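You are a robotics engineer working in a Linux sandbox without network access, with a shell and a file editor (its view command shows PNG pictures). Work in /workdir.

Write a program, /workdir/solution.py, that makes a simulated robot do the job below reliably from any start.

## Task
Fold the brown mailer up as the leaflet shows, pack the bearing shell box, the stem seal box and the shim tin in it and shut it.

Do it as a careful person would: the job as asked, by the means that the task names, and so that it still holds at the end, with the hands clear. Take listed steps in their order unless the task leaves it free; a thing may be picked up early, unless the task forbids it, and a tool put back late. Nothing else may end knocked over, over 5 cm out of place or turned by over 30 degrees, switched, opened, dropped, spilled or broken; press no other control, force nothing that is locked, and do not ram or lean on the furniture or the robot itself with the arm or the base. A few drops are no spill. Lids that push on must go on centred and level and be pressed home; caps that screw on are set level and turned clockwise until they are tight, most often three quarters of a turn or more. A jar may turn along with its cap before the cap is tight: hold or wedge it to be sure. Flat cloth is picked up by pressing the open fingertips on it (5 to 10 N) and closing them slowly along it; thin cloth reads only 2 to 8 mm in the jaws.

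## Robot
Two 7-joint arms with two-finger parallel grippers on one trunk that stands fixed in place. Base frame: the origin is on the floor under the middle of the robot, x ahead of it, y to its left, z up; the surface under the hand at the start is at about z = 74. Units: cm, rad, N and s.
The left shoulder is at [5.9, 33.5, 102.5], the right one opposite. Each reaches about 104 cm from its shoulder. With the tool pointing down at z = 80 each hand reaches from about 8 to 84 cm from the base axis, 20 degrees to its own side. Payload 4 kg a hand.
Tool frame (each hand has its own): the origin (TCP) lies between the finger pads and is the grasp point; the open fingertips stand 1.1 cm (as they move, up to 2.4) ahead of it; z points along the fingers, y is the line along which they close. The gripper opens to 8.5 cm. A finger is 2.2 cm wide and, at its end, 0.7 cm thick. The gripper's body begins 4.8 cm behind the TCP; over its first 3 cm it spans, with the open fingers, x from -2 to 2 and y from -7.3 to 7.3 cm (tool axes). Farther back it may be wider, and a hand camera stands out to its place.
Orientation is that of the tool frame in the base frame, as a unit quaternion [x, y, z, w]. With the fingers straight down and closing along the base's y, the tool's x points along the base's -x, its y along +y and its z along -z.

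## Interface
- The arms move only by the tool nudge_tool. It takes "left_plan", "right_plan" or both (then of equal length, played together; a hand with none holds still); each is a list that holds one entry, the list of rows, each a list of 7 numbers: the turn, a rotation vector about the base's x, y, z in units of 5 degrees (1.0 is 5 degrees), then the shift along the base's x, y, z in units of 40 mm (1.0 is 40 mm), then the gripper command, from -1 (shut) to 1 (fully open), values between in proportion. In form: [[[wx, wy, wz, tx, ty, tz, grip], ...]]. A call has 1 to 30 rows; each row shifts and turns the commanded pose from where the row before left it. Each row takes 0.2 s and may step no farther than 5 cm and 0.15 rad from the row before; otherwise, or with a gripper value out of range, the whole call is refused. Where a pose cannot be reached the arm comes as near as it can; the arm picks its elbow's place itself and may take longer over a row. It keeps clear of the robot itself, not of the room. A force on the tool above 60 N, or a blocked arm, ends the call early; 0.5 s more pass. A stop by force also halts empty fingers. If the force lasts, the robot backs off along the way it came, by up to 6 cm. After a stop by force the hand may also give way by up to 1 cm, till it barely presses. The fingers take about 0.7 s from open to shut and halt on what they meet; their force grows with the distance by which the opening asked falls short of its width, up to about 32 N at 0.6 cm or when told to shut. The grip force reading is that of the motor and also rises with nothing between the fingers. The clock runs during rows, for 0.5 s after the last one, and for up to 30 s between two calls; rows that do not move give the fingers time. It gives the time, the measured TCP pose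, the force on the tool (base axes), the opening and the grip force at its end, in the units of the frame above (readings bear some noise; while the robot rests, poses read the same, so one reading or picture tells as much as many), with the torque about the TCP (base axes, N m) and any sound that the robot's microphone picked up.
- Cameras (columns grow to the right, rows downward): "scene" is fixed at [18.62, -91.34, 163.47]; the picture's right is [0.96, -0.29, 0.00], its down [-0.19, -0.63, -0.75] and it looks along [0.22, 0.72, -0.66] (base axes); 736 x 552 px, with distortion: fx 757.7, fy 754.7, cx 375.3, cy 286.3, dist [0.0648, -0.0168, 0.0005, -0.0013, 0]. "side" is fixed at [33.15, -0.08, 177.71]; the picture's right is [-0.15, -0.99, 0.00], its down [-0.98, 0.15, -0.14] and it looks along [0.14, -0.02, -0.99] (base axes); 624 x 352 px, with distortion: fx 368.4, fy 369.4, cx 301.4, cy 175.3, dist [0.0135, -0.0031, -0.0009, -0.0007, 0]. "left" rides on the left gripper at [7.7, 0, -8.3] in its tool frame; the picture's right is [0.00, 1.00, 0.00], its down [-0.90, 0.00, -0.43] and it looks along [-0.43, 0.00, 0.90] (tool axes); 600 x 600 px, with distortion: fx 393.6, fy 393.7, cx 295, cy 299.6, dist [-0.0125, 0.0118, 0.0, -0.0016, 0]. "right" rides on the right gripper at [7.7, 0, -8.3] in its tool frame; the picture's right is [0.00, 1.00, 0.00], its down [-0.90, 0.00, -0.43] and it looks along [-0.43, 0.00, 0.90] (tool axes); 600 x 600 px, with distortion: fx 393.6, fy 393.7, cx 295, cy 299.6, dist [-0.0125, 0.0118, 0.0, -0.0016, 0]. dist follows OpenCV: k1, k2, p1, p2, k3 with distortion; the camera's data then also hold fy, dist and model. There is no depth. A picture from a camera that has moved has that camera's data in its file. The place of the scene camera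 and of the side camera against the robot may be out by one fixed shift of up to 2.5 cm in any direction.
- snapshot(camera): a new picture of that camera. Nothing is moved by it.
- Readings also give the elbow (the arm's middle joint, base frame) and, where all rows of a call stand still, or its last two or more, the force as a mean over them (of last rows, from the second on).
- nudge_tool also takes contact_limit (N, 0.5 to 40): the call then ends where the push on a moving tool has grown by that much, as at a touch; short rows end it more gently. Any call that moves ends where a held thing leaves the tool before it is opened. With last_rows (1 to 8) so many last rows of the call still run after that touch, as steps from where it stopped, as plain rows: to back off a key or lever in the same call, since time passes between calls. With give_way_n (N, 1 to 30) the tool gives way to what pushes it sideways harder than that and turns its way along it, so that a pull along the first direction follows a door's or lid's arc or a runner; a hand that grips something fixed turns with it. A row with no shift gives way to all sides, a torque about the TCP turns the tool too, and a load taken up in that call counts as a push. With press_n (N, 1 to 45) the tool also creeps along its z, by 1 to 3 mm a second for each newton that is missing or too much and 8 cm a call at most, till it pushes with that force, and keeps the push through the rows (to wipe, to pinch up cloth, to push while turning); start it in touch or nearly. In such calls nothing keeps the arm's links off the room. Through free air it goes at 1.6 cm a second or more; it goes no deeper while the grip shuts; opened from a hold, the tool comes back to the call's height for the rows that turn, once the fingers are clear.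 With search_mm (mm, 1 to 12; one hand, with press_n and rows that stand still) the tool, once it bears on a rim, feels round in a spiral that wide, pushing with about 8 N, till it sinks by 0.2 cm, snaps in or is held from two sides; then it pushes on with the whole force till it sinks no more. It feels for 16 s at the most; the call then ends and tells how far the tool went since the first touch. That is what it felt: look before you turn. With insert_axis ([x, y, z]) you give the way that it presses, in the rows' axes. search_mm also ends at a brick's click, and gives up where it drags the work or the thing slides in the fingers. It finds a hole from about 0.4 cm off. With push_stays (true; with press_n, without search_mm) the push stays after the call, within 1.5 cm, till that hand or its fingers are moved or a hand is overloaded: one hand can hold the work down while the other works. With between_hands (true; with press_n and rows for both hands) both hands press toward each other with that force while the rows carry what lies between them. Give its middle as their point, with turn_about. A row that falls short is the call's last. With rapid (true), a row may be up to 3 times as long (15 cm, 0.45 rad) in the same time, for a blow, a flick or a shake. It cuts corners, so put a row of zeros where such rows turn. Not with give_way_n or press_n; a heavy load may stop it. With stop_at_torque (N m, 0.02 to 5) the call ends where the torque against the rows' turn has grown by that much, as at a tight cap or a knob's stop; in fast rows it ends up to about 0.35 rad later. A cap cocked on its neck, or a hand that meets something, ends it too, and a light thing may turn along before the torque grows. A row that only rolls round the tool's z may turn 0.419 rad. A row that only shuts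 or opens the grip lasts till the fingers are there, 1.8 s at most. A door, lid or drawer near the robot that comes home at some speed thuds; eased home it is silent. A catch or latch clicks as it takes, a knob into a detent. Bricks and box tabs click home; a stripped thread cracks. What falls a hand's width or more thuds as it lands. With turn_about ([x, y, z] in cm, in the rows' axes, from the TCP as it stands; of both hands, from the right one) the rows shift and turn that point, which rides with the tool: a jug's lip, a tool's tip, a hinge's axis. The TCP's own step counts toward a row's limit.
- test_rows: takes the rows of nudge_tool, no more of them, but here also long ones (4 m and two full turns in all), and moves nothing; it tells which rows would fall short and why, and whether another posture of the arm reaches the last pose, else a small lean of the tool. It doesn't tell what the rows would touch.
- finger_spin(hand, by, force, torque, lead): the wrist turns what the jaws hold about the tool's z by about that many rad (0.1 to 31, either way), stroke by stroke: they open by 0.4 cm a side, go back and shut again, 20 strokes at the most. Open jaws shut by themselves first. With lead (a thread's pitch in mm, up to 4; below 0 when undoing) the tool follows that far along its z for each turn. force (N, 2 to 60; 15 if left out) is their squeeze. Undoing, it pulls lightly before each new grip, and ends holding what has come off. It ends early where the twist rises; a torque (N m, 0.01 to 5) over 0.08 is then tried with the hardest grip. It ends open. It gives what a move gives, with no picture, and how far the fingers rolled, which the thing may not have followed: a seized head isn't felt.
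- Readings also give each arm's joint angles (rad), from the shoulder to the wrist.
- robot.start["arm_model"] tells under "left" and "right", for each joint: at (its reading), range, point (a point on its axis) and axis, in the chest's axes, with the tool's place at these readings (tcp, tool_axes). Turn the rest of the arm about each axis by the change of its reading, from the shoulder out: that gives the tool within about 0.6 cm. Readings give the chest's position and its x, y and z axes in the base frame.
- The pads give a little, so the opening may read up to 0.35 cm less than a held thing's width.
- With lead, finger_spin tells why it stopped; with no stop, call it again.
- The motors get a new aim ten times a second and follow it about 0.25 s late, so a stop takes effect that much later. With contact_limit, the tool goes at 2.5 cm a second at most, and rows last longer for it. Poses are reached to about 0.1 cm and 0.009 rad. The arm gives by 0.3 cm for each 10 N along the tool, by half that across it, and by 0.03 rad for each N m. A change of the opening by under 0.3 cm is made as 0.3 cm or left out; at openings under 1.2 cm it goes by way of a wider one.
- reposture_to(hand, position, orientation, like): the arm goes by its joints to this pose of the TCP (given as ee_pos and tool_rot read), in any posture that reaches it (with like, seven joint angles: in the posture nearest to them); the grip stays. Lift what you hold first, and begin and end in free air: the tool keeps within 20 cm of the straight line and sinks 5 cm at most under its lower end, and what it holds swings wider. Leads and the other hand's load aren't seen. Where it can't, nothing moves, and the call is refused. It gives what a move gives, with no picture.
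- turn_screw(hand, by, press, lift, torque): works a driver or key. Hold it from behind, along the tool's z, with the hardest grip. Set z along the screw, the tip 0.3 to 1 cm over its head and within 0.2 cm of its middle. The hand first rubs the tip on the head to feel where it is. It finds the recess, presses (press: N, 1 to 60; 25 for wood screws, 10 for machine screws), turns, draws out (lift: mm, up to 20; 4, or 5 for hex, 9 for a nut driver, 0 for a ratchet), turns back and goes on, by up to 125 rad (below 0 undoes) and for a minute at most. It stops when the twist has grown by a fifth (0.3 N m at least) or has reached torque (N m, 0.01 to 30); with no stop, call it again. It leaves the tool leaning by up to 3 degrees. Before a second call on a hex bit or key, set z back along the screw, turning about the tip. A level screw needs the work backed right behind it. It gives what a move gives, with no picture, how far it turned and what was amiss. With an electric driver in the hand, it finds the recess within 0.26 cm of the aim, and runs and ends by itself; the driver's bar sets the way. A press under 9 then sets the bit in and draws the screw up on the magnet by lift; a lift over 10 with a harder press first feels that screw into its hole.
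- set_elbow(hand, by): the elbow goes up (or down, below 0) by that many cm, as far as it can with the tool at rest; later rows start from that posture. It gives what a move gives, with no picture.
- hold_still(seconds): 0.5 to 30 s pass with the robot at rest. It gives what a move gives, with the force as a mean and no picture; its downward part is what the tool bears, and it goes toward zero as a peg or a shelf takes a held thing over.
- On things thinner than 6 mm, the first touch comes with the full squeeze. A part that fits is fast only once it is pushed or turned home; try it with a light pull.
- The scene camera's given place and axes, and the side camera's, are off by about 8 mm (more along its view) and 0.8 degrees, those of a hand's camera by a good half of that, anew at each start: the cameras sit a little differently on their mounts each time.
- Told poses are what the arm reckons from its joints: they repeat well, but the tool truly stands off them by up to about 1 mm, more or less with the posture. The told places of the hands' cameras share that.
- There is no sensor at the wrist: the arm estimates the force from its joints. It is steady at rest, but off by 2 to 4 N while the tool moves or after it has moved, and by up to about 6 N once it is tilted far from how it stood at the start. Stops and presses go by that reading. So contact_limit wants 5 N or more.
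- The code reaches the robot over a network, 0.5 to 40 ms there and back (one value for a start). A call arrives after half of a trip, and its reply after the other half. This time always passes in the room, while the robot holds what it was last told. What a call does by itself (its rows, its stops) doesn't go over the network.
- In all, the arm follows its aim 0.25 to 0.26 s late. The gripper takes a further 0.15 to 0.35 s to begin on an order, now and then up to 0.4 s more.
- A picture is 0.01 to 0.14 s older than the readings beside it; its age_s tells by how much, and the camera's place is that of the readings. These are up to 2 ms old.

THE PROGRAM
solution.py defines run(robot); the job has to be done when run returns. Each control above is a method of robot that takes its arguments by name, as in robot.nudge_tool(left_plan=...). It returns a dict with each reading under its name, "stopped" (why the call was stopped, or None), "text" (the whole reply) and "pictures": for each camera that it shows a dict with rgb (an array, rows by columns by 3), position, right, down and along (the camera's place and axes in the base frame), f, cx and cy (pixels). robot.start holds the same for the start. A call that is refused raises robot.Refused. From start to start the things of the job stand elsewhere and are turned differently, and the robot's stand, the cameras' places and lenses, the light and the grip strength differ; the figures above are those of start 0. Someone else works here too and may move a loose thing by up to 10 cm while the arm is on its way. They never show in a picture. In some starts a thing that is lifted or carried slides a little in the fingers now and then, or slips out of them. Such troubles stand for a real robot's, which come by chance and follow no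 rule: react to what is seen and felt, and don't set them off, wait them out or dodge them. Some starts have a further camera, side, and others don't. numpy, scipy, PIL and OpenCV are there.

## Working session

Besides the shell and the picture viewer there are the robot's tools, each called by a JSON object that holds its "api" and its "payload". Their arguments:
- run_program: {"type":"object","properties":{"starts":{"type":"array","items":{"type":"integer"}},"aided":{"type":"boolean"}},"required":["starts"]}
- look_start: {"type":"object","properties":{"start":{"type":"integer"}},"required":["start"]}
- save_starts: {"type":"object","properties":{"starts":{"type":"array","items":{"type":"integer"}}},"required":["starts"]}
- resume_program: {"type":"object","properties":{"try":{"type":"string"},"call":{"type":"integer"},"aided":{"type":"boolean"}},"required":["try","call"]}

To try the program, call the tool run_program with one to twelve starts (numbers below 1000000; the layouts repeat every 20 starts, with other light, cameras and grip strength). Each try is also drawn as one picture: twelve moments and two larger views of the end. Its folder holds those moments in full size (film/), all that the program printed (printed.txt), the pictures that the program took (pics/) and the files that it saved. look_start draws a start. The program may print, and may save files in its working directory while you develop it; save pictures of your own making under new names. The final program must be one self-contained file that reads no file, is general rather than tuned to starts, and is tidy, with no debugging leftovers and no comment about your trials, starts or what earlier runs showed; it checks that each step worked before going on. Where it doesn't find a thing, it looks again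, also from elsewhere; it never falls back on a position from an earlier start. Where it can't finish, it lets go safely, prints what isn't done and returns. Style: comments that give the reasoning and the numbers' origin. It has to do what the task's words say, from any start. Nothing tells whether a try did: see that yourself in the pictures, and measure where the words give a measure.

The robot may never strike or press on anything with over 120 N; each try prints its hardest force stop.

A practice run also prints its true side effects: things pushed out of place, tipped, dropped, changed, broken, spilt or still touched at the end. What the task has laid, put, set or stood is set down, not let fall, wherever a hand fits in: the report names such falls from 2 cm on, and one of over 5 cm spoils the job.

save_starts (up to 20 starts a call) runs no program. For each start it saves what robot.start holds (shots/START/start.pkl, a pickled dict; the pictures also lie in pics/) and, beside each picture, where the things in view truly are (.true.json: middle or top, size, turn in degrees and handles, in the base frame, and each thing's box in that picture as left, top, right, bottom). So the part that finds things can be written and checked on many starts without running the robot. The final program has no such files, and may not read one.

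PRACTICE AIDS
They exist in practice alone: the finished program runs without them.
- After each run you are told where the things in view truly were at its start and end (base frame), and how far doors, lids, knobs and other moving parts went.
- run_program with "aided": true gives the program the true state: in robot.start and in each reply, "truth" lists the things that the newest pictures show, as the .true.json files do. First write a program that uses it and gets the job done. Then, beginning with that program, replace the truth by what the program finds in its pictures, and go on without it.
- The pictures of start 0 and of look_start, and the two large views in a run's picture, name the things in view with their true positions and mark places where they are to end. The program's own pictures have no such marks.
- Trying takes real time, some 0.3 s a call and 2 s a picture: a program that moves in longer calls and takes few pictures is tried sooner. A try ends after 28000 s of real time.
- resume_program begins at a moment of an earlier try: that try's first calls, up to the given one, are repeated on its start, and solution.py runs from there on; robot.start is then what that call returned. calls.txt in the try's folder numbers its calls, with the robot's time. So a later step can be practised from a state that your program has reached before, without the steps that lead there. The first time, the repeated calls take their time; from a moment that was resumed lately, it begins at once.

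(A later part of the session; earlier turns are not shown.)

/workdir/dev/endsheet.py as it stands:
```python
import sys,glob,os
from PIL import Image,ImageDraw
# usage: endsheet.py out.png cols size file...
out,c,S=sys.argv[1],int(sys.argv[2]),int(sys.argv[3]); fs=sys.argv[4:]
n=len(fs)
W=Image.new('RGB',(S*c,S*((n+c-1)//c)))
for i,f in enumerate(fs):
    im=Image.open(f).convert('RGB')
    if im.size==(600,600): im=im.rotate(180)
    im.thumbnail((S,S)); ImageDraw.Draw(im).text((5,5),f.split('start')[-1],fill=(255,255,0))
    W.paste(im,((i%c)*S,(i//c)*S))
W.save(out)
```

```bash
cd /workdir; sed -n 1061,1605p solution.py
```

```text
        if np.linalg.norm(to.origin - self.box.origin) > 2 or abs(self.box.yaw) > 6:
            hand = LEFT if to.origin[1] > item.at.origin[1] else RIGHT
            self.take_front(hand, 3, 5, to, 89)
            self.let_go(hand)
            self.find(item)
        x, y, _ = self.box.local(item.at.origin)
        if abs(shift) > 6 and abs(x) < 3.5:
            # It may have tumbled off the wall and stand on its edge. The fingertips, passing 3 cm above
            # the table, miss a thing that lies flat and tip one that stands.
            hand = self.hand_for(item.at.origin)
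            sweep = (-4.5, 12), (-4.5, 3), (4, 3), (4, 12)
            self.arms.go(hand, *[self.box(pose(x, abs(y) + out, z, 0, -15), hand) for out, z in sweep], step=1.5)
            self.find(item)

    def pack(self, item):
        self.make_room(item)
        if not self.sight.inside(item.at.origin):
            self.give_way(item)
            self.put_in(item)
        if not self.sight.inside(item.at.origin):
            raise Failed('it is not in the mailer')
        x, y, _ = self.box.local(item.at.origin)
        if abs(item.slot[1]) > ROOM and 0 < y / item.slot[1] < .8:
            # It has slipped in short of its place, where it would leave no room for the others.
            self.push_aside(self.hand_for(item.at.origin), item, min(x, item.slot[0]), y - np.sign(y))

    def put_in(self, item):
        """Brings the thing to the mailer's side, looks at the mailer and at the grip, and lifts it in."""
        arms, sight = self.arms, self.sight
        hand, hold = self.pick(item)
        taken = sight.in_hand(item, hand)
        x, y, _ = self.box.local(hold.frame.origin)
        # The hand passes the lid's wing, and turns, where its camera keeps 2 cm off that: 31 cm out.
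        aside = hand * max(hand * y, 31)
        out = Frame(*self.place(x, aside).origin[:2], hold.frame.yaw)
        beside = hold.at(self.place(-2, 19 * hand), CARRY)
        self.carry(hand, *[hold.at(frame, CARRY) for frame in (hold.frame, out, self.place(-2, aside))], beside)
        before = self.box
        self.look(-hand)
        if np.linalg.norm(self.box.origin - before.origin) > 3 or abs(self.box.yaw - before.yaw) > 6:
            raise Failed('the mailer has been moved')
        if sight.has_slid(item, hand, taken):
            raise Failed('it has slid in the fingers')

        x, y = item.slot[0], np.clip(item.slot[1], -ROOM, ROOM)
        inside = self.place(x, y, CARD)
        over = hold.at(self.place(min(x, 0), 16 * hand), WALL + 2.6)
        try:
            self.carry(hand, over, hold.at(inside, WALL + 2.3))
            self.set_down(hand, hold, inside, .6)
        except Failed:
            if hand in arms.holding:
                self.carry(hand, arms.aim[hand].shifted((over.tip - arms.aim[hand].tip) * Z), over, beside)
            raise
        if abs(item.slot[1]) > ROOM:
            self.push_aside(hand, item, x, y + .7 * np.sign(y))
        else:
            self.leave(hand, item, x, y)

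    def push_aside(self, hand, item, x, start):
        """Slides the thing from y = start to its slot with the inner finger. The wrist leans towards the
        middle by 20 degrees, which lifts the outer finger over the thing and keeps the hand off the wall."""
        arms, y, out = self.arms, item.slot[1], np.sign(item.slot[1])

        def pushing(to, gap):
            p = pose(x, to - out * item.size[1] / 2, 1, 0, item.lean, 0, gap)
            p = p.turned(p.tip, p.axes[:, 0], -20 * out)
            return self.box(p.shifted(out * gap / 2 * p.axes[:, 1]).backed(-shortening(gap)))

        first = pushing(start, item.size[1] + .7)
        if arms.aim[hand].tip[2] < TABLE + WALL:
            arms.go(hand, first, step=.5, swing=3)
        else:
            arms.go(hand, first.backed(12), first.backed(7))
            if arms.go(hand, first, step=.5, contact_limit=8):
                return self.leave(hand, item, x, start)
        arms.go(hand, pushing(y, 4), pushing(y - .4 * out, 4), step=.4)
        self.leave(hand, item, x, y)

    def leave(self, hand, item, x, y):
        """Lifts the hand out of the mailer, and looks whether the thing lies at that point of it."""
        self.arms.go(hand, self.arms.aim[hand].shifted(10 * Z))
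        item.at = self.place(x, y, CARD)
        seen = self.sight.spot(item, hand)
        self.look()
        if not seen:
            self.find(item)

    # ---------------------------------------------------------------- holding the mailer

    def take_front(self, hand, y, lean, to, angle=None):
        """Pinches the front wall at y, sets it to angle and slides the mailer to the place asked.
        Returns the hold in the mailer's frame."""
        arms, box = self.arms, self.box
        # The cameras see this wall edge-on, so its angle is kept to the range in which it stands by itself.
        now = np.clip(self.angles['front'], 78, 89)
        angle = angle or now
        hold = front_hold(y, lean, now).opened(4.5)
        over = hold.backed(5)
        arms.go(hand, box(over.shifted(vec(-5, 0, 6)), hand), box(over, hand))
        if arms.go(hand, box(hold, hand), step=.5, contact_limit=10) or not arms.take(hand, CARD):
            raise Failed('the fingers missed the front wall')
        hold = front_hold(y, lean, angle)
        arms.go(hand, box(hold, hand), swing=3)
        self.holder = hand, arms.aim[hand]
        if np.linalg.norm(to.origin - box.origin) > 1 or abs(to.yaw - box.yaw) > 2:
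            lifted = hold.shifted(.4 * Z)
            arms.go(hand, box(lifted, hand), to(lifted, hand), to(hold, hand), step=1, swing=3)
            self.sight.box = box = to
            self.holder = hand, arms.aim[hand]
        self.angles['front'] = angle
        self.look(-hand)
        seen = self.box.local(box.origin)
        if abs(seen[0]) > .8 or abs(seen[1]) > 2 or abs(self.box.yaw - box.yaw) > 3:
            raise Failed('the mailer is not where the fingers should have brought it')
        # The pads fix x and yaw better than a picture does; along the wall only the picture tells.
        self.sight.box = Frame(*box.point((0, -seen[1], 0))[:2], box.yaw)
        return front_hold(y + hand * seen[1], lean, angle)

    def let_go(self, hand):
        self.holder = None
        self.arms.grip(hand, 4)
        over = self.arms.aim[hand].backed(5)
        self.arms.go(hand, over, over.shifted(self.box.rot @ vec(-5, 0, 6)), self.rest(hand))

    def press_floor(self, hand, hold, newtons):
        """Puts the fingertips on the floor's far half and looks whether the blank is still there."""
        arms, box = self.arms, self.box
        over = within_reach(hand, box(hold.backed(12), hand), 72.5)
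        arms.go(hand, over, over.backed(-11.6))
        arms.press(hand, newtons)
        self.look(-hand)
        if np.linalg.norm(self.box.origin - box.origin) > 1.5:
            raise Failed('the blank has been moved')

    # ---------------------------------------------------------------- folding

    def front_wall(self):
        """Flat card gives the fingers no hold, so the blank is dragged till its front wall juts over the
        table's edge. One hand then holds the floor down; the other hooks the wall up and pushes it over."""
        arms = self.arms
        # The end of the wall that is nearer to the table's edge is lifted.
        end, lean = 4 * np.sign(self.box.yaw), -20
        axes = attitude(90, lean)
        # The nearer arm holds, unless that leaves the other one too cramped at the table's edge.
        hand = LEFT if self.box.origin[1] < 0 else RIGHT
        hook = self.box(Pose((-HALF_X - WALL - 2, end, -2), axes)).shifted(-max(self.overhang_missing(), 0) * X)
        if stretch(hand, hook) < 27.5:
            hand = -hand
        holder = -hand
        up, face = -axes[:, 2], vec(cos(lean), 0, -sin(lean))
        hinge = vec(-HALF_X, end * hand, CARD / 2)

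        def pushing(angle, inside=0.0):
            # Till the wall is as steep as the finger, its edge rides on the finger's back, 2 cm from the tip.
            along, outward = way(180 - angle), way(270 - angle)
            if angle < 90 + lean:
                p = Pose(hinge + WALL * along + CARD / 2 * outward - 2 * up + (inside - 1.35) * face, axes)
            else:
                p = touching(hinge + 5.2 * along, outward, axes)
            return self.box(p, hand)

        hold = pose(4, 2 - end * hand, CARD, 90, 10)
        for _ in range(5):
            need = self.overhang_missing()
            if need < .4:
                break
            # The fingertips grip the card little better than the table does: it follows about half way.
            self.press_floor(holder, hold, 12)
            arms.go(holder, arms.aim[holder].shifted(-X * min(2 * need, 8)), step=.7, press_n=12)
            arms.go(holder, arms.aim[holder].backed(8))
            self.look()
        self.press_floor(holder, hold, 24)
        arms.go(hand, pushing(0, -.8).backed(14), pushing(0, -.8).backed(3.5))
        if arms.go(hand, pushing(0, -.8), step=.5, contact_limit=8):
            raise Failed('the fingers did not get past the edge of the front wall')
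        arms.go(hand, pushing(0, .3), step=.3)
        angles = 5, 10, 15, 20, 30, 40, 50, 60, *range(70, 146, 15)
        arms.go(hand, *[pushing(a, .3) for a in angles], pushing(148), step=.8)
        arms.wait(5)
        arms.go(hand, *[pushing(a) for a in (130, 110, 90, 75)], step=1.5)
        arms.move({h: [arms.aim[h].backed(14)] for h in NAME})
        self.clear(holder)
        self.look(front=81)

    def back_wall(self):
        """Tipping the blank by its front wall lifts a back ear far enough for the other hand to pinch it.
        That hand swings the wall, with the lid on it, up and over the floor."""
        arms, hand = self.arms, self.back_hand
        holder = -hand
        hold = self.take_front(holder, 3, 0, self.station)
        box = self.box

        def holding(tilt):
            return box(tipped(hold, 25, tilt), holder)

        def turning(tilt, angle):
            return box(on_back_ear(tilt, angle), hand)

        # The blank is let down as the wall rises: from 50 degrees on, the hand clears the table without it.
        angles = np.linspace(np.clip(self.angles['back'], 0, 65), 50, 11)
        path = np.c_[np.interp(angles, (0, 50), (20, 0)), angles]
        arms.go(holder, *[holding(tilt) for tilt in np.linspace(0, path[0, 0], 5)], step=1, swing=2.5)
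        start = turning(*path[0]).opened(5)
        arms.go(hand, start.backed(9).shifted(8 * Z), start.backed(7), start)
        if not arms.take(hand, CARD):
            raise Failed('the fingers missed the back ear')
        arms.move({hand: [turning(*p) for p in path], holder: [holding(p[0]) for p in path]}, step=1, swing=3)
        # The lid comes down where the holder is.
        self.let_go(holder)
        # Afterwards the wall is led back to where it will stand, so that it neither springs nor drags the mailer.
        back = [turning(0, 120).turned(box.point((HALF_X, 0, CARD / 2)), box.rot @ Y, a) for a in (15, 30, 33)]
        self.holder = hand, back[-1]
        arms.go(hand, *[turning(0, a) for a in (*range(60, 121, 10), 128, 136, 143, 150, 155)], step=1, swing=4)
        arms.wait(5)
        arms.go(hand, *[turning(0, a) for a in (145, 135, 120)], *back, step=1, swing=4)
        self.holder = None
        arms.grip(hand, 3)
        arms.go(hand, arms.aim[hand].backed(7), arms.aim[hand].backed(10).shifted(8 * Z))
        self.look(front=81, back=86, **{side('back ear', hand): -15})

    def square_up(self):
        hand = LEFT if self.box.origin[1] < 0 else RIGHT
        self.take_front(hand, 4, 8, self.goal)
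        self.let_go(hand)
        self.look(front=81)

    def ears(self, hand):
        """Sweeps the back and then the front ear of one side inwards with the shut fingertips."""
        arms = self.arms
        self.take_front(-hand, 5, 15, self.goal, 86)
        box = self.box

        def pushing(end, angle):
            up, inward = vec(end * cos(85), 0, sin(85)), vec(-end * sin(85), 0, cos(85))
            hinge = vec(end * HALF_X, 10, CARD / 2) + 3.2 * up
            # At the back the hand comes from the side, under the lid's wing.
            part = np.clip(angle / 90, 0, 1)
            axes = attitude(0, -15 * part, 55 - 15 * part) if end > 0 else attitude(0, 0, 15)
            along, outward = cos(angle) * Y + sin(angle) * inward, sin(angle) * Y - cos(angle) * inward
            return box(touching(hinge + 4 * along, outward, axes), hand)

        for end, start in ((1, pushing(1, -40).shifted(box.rot @ (2.5 * X))), (-1, pushing(-1, -25))):
            arms.go(hand, start.backed(8).shifted(6 * Z), start.backed(6), start)
            arms.go(hand, *[pushing(end, a) for a in (*range(-15, 151, 15), 156)], step=1.2)
            arms.wait(4.5)
            arms.go(hand, *[pushing(end, a) for a in (135, 120, 100, 80, 65)], pushing(end, 65).backed(9), step=1.5)
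            if end > 0:
                arms.go(hand, box(pose(-2, 24, 14, 0, 0, 25), hand))
        self.clear(hand)
        self.let_go(-hand)
        self.look_ahead(*NAME, front=81, back=78, **{side('front ear', hand): 84, side('back ear', hand): 84})

    def raise_side(self, hand):
        """Tips the mailer to get the fingertips under a side wall and lifts that against the ears, where it
        can't be bent past upright; so it sinks back to about 45 degrees."""
        arms, holder = self.arms, -hand
        hold = self.take_front(holder, 5, 15, self.goal, 89)
        box = self.box

        def holding(tilt):
            return box(tipped(hold, HALF_Y + CARD / 2, tilt), holder)

        arms.go(holder, holding(9.5), holding(19), step=1, swing=2.5)
        path = [box(on_side_wall(5, *p), hand) for p in ((22, 14, 62), (45, 24, 46), (65, 32, 35), (85, 40, 30))]
        under, outward = path[0], box.rot @ Y * hand
        arms.go(hand, under.shifted(12 * outward + 8 * Z), under.shifted(9 * outward), under)
        arms.go(holder, holding(9.5), holding(0), step=1, swing=2.5)
        arms.go(hand, *path[1:], step=1.2)
        arms.wait(2)
        arms.go(hand, path[2], path[1], path[1].backed(8), self.rest(hand), step=2)
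        self.let_go(holder)
        self.look(front=82, **{side('outer', hand): 45, side('top', hand): 7})

    def roll_side(self, hand):
        """Rolls a side wall in over its ears and latches it. The inner wall passes between the front and
        the back wall only if the back wall is within 7 degrees of upright and the front wall not past it."""
        arms, holder = self.arms, -hand
        self.take_front(holder, 5, 15, self.goal, 88)
        if not self.latched:
            self.straighten_back_wall(hand)
        arms.heard = ''
        self.roll_in(hand)
        self.angles.update({side(part, hand): 90 for part in ('outer', 'top', 'inner', 'front ear', 'back ear')})
        self.latch(hand)
        # The holder stays till the other hand is out, which would else drag the mailer along.
        arms.grip(hand, 3)
        arms.go(hand, arms.aim[hand].backed(9), self.rest(hand))
        self.let_go(holder)
        if 'click' not in arms.heard:
            raise Failed('its tabs did not click home')
        self.latched.add(hand)
        self.angles.update(front=89, back=88)
        # The table that the blank covered or swept is free from now on.
        self.flat_route, self.route, self.sight.bare = [], [], self.sight.top
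        self.look()

    def straighten_back_wall(self, hand):
        """Folding the ears pulls the back wall open to about 75 degrees; holding it at 93 sets it to 85."""
        arms, box, axes = self.arms, self.box, attitude(0, 15, 50)

        def pushing(angle):
            return box(touching(vec(HALF_X, 7.5, CARD / 2) + 5.3 * way(angle), way(angle - 90), axes), hand)

        away = within_reach(hand, pushing(55).backed(22))
        arms.go(hand, away, pushing(55).backed(8), pushing(55))
        arms.go(hand, pushing(70), pushing(80), pushing(93), step=.6)
        arms.wait(7)
        arms.go(hand, pushing(65), pushing(65).backed(8), away, step=2)

    def roll_in(self, hand):
        """The shut fingertips stand the wall up and bend its inner part over. Then the jaws open: the outer
        finger backs the outer wall, and the inner one pushes the inner wall down and draws it close."""
        arms = self.arms

        def pushing(wall, roll, lean=0, *more):
            return self.box(on_side_wall(25 - lean / 2, wall, roll, lean, *more), hand)

        def backing(wall, lean, gap):
            p = on_rolled_wall(5.7, gap, 11 - gap / 2).backed(-shortening(gap)).turned(vec(0, 11, 5.7), X, -lean)
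            return self.box(p.turned(vec(0, HALF_Y, 0), X, wall - 90), hand)

        if self.angles[side('top', hand)] + self.angles[side('inner', hand)] < 80:
            arms.go(hand, pushing(35, 15, 40).backed(8), pushing(35, 15, 40))
            arms.go(hand, pushing(50, 24, 35), pushing(65, 32, 28), pushing(80, 42, 10), pushing(85, 58), step=1)
            arms.go(hand, *[pushing(85, 58, 0, y) for y in np.linspace(9.3, 12.6, 7)])
            arms.go(hand, pushing(86, 76, 0, 12.5), pushing(86, 94, 0, 12.4), pushing(86, 112, 0, 12.1), step=.4)
        else:
            # A wall that was rolled but did not latch may have sunk back to 50 degrees, with its inner part
            # lying on the ears. The open jaws take all of it between them, and the outer finger stands it up.
            # The inner one, raised by the wrist's lean, then comes down on the inner wall from above.
            arms.go(hand, backing(40, 0, OPEN).backed(10))
            arms.go(hand, *[backing(*p, OPEN) for p in np.linspace((40, 0), (90, 22), 6)], step=1, swing=3)
            arms.go(hand, *[backing(90, 22, gap) for gap in np.linspace(8, 5, 7)], backing(90, 0, 5), swing=3)
        arms.go(hand, *[pushing(87, r, 0, y) for r, y in np.linspace((116, 11.9), (132, 11.1), 6)],
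                *[pushing(89, r, 0, y, d) for r, y, d in np.linspace((135, 11.05, 4.2), (158, 10.7, 6), 8)])

    def latch(self, hand):
        """Clamps the double wall, which brings its tabs to their slots, and bears on its top with the palm.
        The tabs drop in only while the jaws give the wall some play; so if there is no click, clamping and
        easing take turns under the load."""
        arms = self.arms

        def clamping(*how):
            return self.box(on_rolled_wall(*how), hand)

        def bear_down(z, gap, newtons):
            while z > -.3 and arms.read(hand, 'ft_force')[2] < newtons:
                z -= .2
                arms.go(hand, clamping(z, gap))
            return z

        arms.go(hand, *[clamping(2, gap, y) for gap, y in np.linspace((2.4, 9.2), (0, 10.05), 5)], *[clamping(2)] * 4)
        for _ in range(6):
            # The double wall is 0.95 cm thick. The palm meets its top when the tips are 1.2 cm up or lower.
            arms.grip(hand, 1.4)
            arms.go(hand, clamping(1.2, 1.4), step=.2)
            low = bear_down(1.2, 1.4, 22)
            if 'click' in arms.heard:
                break
            light = (low + 1.2) / 2
            arms.go(hand, clamping(light, 1.4), *[clamping(light)] * 5)
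            bear_down(light, SHUT, 26)
        arms.grip(hand, 1.4)
        arms.go(hand, clamping(2, 1.4), clamping(2, 2.4))

    def lid_flaps(self, hand):
        self.take_front(-hand, 3, 5, self.goal, 89)
        if self.angles['flap'] < 50:
            self.flap(hand)
        self.wing(hand)
        self.let_go(-hand)
        self.look(flap=65, **{side('wing', hand): 90})

    def flap(self, hand):
        """Pinches the tuck flap from the side and turns it about its crease on top of the upright lid.
        It needs only a start, since the fingers steer it while the lid is shut."""
        arms, box, now = self.arms, self.box, self.angles['flap']
        crease = vec(HALF_X + .2, 0, 19.02)
        grasp = Pose(crease + (0, 6, 3), attitude(270, 0, 90))

        def folded(angle):
            return box(grasp.turned(crease, Y, -angle), hand)

        start = folded(now).opened(5)
        arms.go(hand, box(pose(0, 26, 26, 180, 0, 45), hand), start.backed(12), start)
        if not arms.take(hand, CARD):
            raise Failed('the fingers missed the tuck flap')
        arms.go(hand, *[folded(a) for a in np.linspace(now, 115, 13)[1:]], swing=5)
        arms.wait(4)
        arms.go(hand, *[folded(a) for a in np.linspace(115, 69, 6)[1:]], swing=5)
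        arms.grip(hand, 3)
        arms.go(hand, arms.aim[hand].backed(12).opened(SHUT))
        self.angles['flap'] = 65

    def wing(self, hand):
        """Pushes a wing round to square; then one finger goes behind the lid, which would else give way,
        and the jaws squeeze the wing against it. To pass inside the side wall it must stay at about 90."""
        arms, box, axes = self.arms, self.box, attitude(90, 0, 65)
        deep = 160 if self.angles[side('wing', hand)] < 60 else 165

        def pushing(angle, stop=None):
            along, outward = vec(-sin(angle), cos(angle), 0), vec(cos(angle), sin(angle), 0)
            return box(astride(vec(HALF_X, 9.2, 12.5) + 4 * along, outward, axes, X, stop), hand)

        arms.go(hand, pushing(-20).backed(10), pushing(-20))
        arms.go(hand, *[pushing(a) for a in (0, 15, 30, 45, 60, 75, 88)], step=1)
        arms.go(hand, *[pushing(88, x) for x in np.linspace(2.5, 7, 6)])
        arms.go(hand, *[pushing(*p) for p in np.linspace((92, 7), (deep, 6.4), 12)], step=.4)
        arms.wait(4)
        arms.go(hand, *[pushing(*p) for p in np.linspace((deep, 6.4), (80, 7), 6)],
                pushing(80, 7).backed(10).opened(SHUT))
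        self.clear(hand)

    def shut_lid(self):
        """One hand backs the back wall. The other takes the lid's top between its fingers, one on the lid
        and one on the tuck flap, and so steers the flap's edge in behind the front wall as the lid comes
        down. Then the flap's finger opens out of the way and the other presses the lid home."""
        arms, box = self.arms, self.box
        hand = LEFT if box.origin[1] > 0 else RIGHT
        holder = -hand
        hinge = vec(HALF_X, 0, CARD / 2 + WALL)
        first = np.clip(self.angles['lid'] + 10, 10, 55)

        def between(near, far):
            span = far - near
            gap = np.linalg.norm(span)
            p = pose(*(near + far) / 2, 90, -np.degrees(np.arctan2(span[2], span[0])), gap=gap)
            return box(p.backed(-shortening(gap)), hand)

        def on_flap(lid, flap, down):
            return hinge + 11.95 * way(90 + lid) + down * way(90 + lid + flap) + CARD / 2 * way(lid + flap)

        def on_lid(lid):
            return hinge + np.interp(lid, (10, 55), (10.9, 7.65)) * way(90 + lid) + CARD / 2 * way(lid)

        def catching(p, x=0.0, y=0.0, z=0.0):
            # The catch is laid out for a lid at 10 degrees, and turned with one that is farther down.
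            return p.shifted(box.rot @ vec(x, y * hand, z)).turned(box.point(hinge), box.rot @ Y, 10 - first)

        stop = box(touching(vec(HALF_X + .1, 3, 5), X, attitude(0, 12, 63)), holder)
        away = within_reach(holder, stop.backed(20).shifted(box.rot @ vec(1, 0, 3)), 72)
        arms.go(holder, away, stop.shifted(box.rot @ X), stop)
        near, far = on_flap(10, 84, 4.2), on_lid(10)
        wide = between(near, far + 2.5 * X)
        arms.go(hand, catching(wide, 2.8, 20, 7), catching(wide, 2.8, 0, 7), catching(wide, 2.8, 0, 3))
        arms.go(hand, catching(wide, 2.5, 0, 1), catching(wide), step=.7)
        arms.go(hand, *[catching(between(near, p)) for p in np.linspace(far + 2.5 * X, far, 6)])
        # The lid's angle, the flap's, and how far from its crease the finger is. The flap's edge passes the
        # front wall's top at a lid of about 60 degrees, and needs over 105 there to be inside it.
        for leg in (((22, 86, 4.2), (35, 88, 4.2)), ((45, 93, 4.2), (51, 104, 4.2)),
                    ((57, 113, 4.2), (64, 110, 3.8)), ((70, 106, 3.1), (75, 102, 2.2))):
            leg = [(max(lid, first), flap, down) for lid, flap, down in leg]
            arms.go(hand, *[between(on_flap(*p), on_lid(p[0])) for p in leg], step=.5)
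            # Jaws that stay wider than asked, even when given time, have the flap jammed on something.
            if arms.gap(hand) > arms.aim[hand].gap + .3:
                arms.wait(1)
            if arms.gap(hand) > arms.aim[hand].gap + .6:
                raise Failed('the tuck flap has jammed')
        arms.go(hand, *[between(on_lid(75) - gap * way(15), on_lid(75)) for gap in np.linspace(4.5, 8, 6)])
        arms.go(hand, *[between(on_lid(lid) - 8 * way(15), on_lid(lid)) for lid in (80, 86, 90, 92)], step=.5)
        arms.wait(6)
        arms.move({h: [arms.aim[h].backed(14)] for h in NAME})
        self.look(lid=89, flap=90)

    # ---------------------------------------------------------------- the steps and their checks

    def steps(self):
        """The job in the leaflet's order: each step's name, what does it, and the least angles at which
        the pictures must afterwards show the creases that it works on, for the next step to succeed."""
        yield 'finding the blank and the three things', self.survey, {}
        for item in self.items:
            yield 'getting the %s out of the way' % item.name, partial(self.make_room, item), {}
        yield 'raising the front wall', self.front_wall, {'front': 65}
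        yield 'raising the back wall', self.back_wall, {'back': 65}
        yield 'squaring the mailer up', self.square_up, {}
        for hand in NAME:
            yield ('folding in the ' + side('ears', hand), partial(self.ears, hand),
                   {side('front ear', hand): 55, side('back ear', hand): 55})
        for hand in NAME:
            yield 'raising the ' + side('wall', hand), partial(self.raise_side, hand), {side('outer', hand): 25}
        for hand in NAME:
            yield ('rolling in the ' + side('wall', hand), partial(self.roll_side, hand),
                   {side(part, hand): 80 for part in ('outer', 'top', 'inner')})
        for item in self.items:
            yield 'packing the ' + item.name, partial(self.pack, item), {}
        for hand in NAME:
            yield ('folding the tuck flap and the ' + side('wing', hand), partial(self.lid_flaps, hand),
                   {'flap': 50, side('wing', hand): 85})
        yield 'shutting the lid', self.shut_lid, {'lid': 80}

    def back_off(self):
        """Sets down what is held and lets go, the hand that has the mailer last, and clears the hands."""
        arms = self.arms
        holder, at_ease = self.holder or (RIGHT, None)
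        for hand in (-holder, holder):
            arms.aim[hand] = now = arms.measured(hand, arms.aim[hand].gap)
            width = arms.holding.pop(hand, 0)
            if width > CARD:
                arms.go(hand, now.shifted((TABLE + .3 - now.tip[2]) * Z), step=.5, contact_limit=8)
            elif width and hand == holder and at_ease:
                arms.go(hand, at_ease, step=1, swing=3)
            if arms.gap(hand) > CARD / 2:
                arms.grip(hand, min(arms.gap(hand) + (1 if width > CARD else 2.5), OPEN))
            if np.linalg.norm(arms.aim[hand].tip - self.rest(hand).tip) > 2:
                away = within_reach(hand, arms.aim[hand].backed(10))
                up = within_reach(hand, away.shifted(max(TABLE + 20 - away.tip[2], 0) * Z))
                arms.go(hand, away, up, self.rest(hand).opened(up.gap), step=2)
        self.holder = None
        self.clear()

    def attempt(self, what, step, least):
        """Does a step, and again from what the pictures show if it broke off or did not hold.
        Tells whether it is done."""
        broke_off = False
        for _ in range(5):
            try:
                if broke_off:
                    self.back_off()
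                    if self.goal:
                        self.look(**{crease: self.angles[crease] for crease in least})
                broke_off = False
                step()
                if all(self.angles[crease] > angle for crease, angle in least.items()):
                    return True
                print('While %s: it did not hold.' % what)
            except Failed as why:
                print('While %s: %s.' % (what, why))
                broke_off = True
        return False

    def do(self):
        steps = list(self.steps())
        while steps and self.attempt(*steps[0]):
            del steps[0]
        if steps:
            print('Not done: %s.' % '; '.join(what for what, _, _ in steps))
            with suppress(Failed):
                self.back_off()
        else:
            print('The mailer is folded, packed and shut.')


def run(robot):
    Job(robot).do()
```

```bash
cd /workdir; python3 dev/endsheet.py dev/a.png 6 320 runs/103_start7018/pics/{019_right,021_right,034_right,042_right,044_right,055_right}.png runs/102_start7006/pics/{274_left,278_left,282_left,292_right,301_left,306_right,315_left,317_left,321_left,329_right,341_left,346_right,356_left,360_left,365_left,372_left,374_left,375_right}.png; cmp solution.py runs/103_start7019/solution.py && cmp solution.py runs/102_start7000/solution.py && echo same; cat runs/10[23]_start*/printed.txt | sort | uniq -c
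```

```text
same
     20 The mailer is folded, packed and shut.
      1 While getting the bearing shell box out of the way: the right hand lost what it held.
      1 While packing the stem seal box: it has slid in the fingers.
      1 While packing the stem seal box: the left hand lost what it held.
```

View /workdir/dev/a.png

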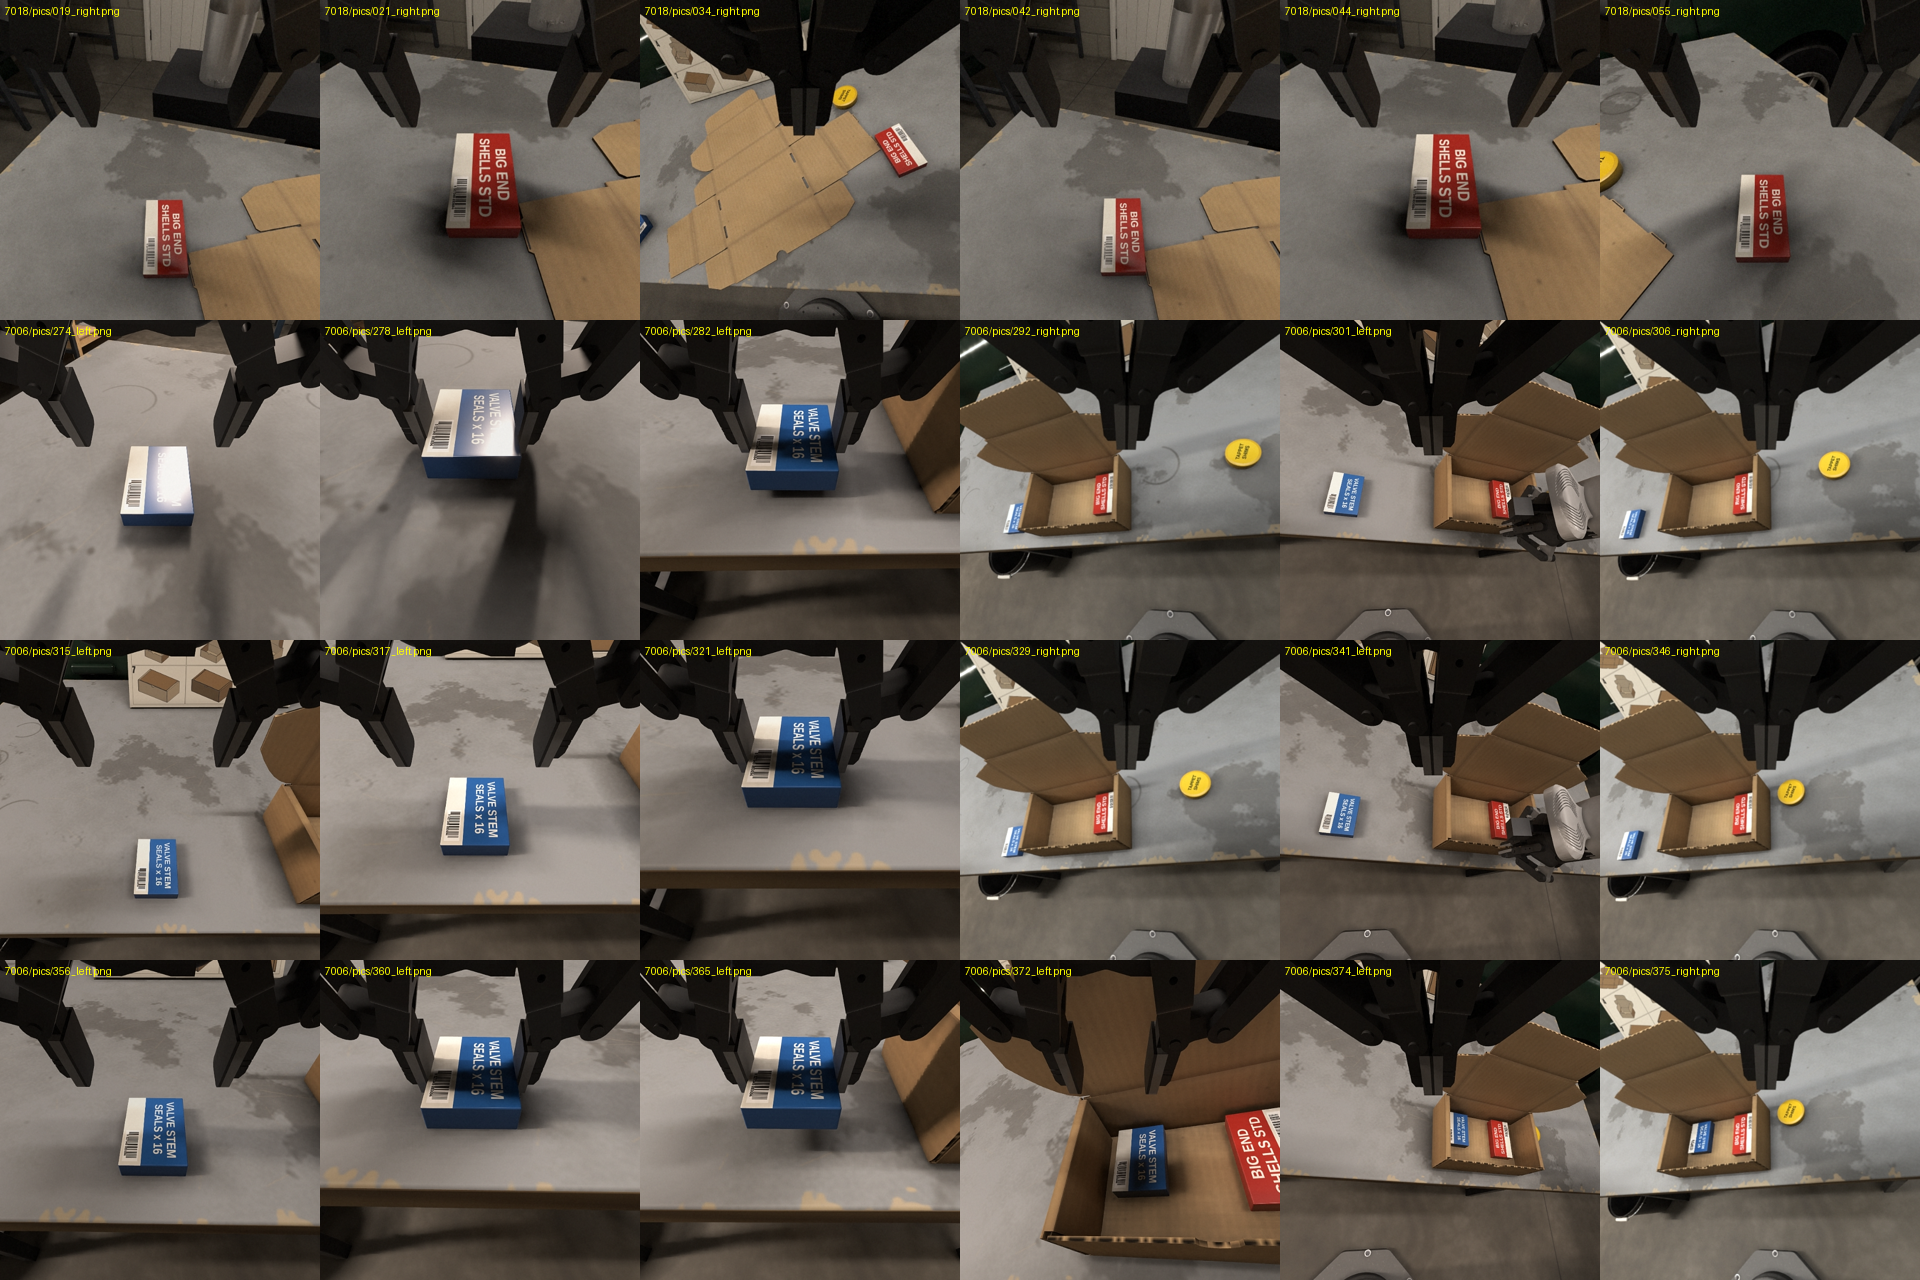

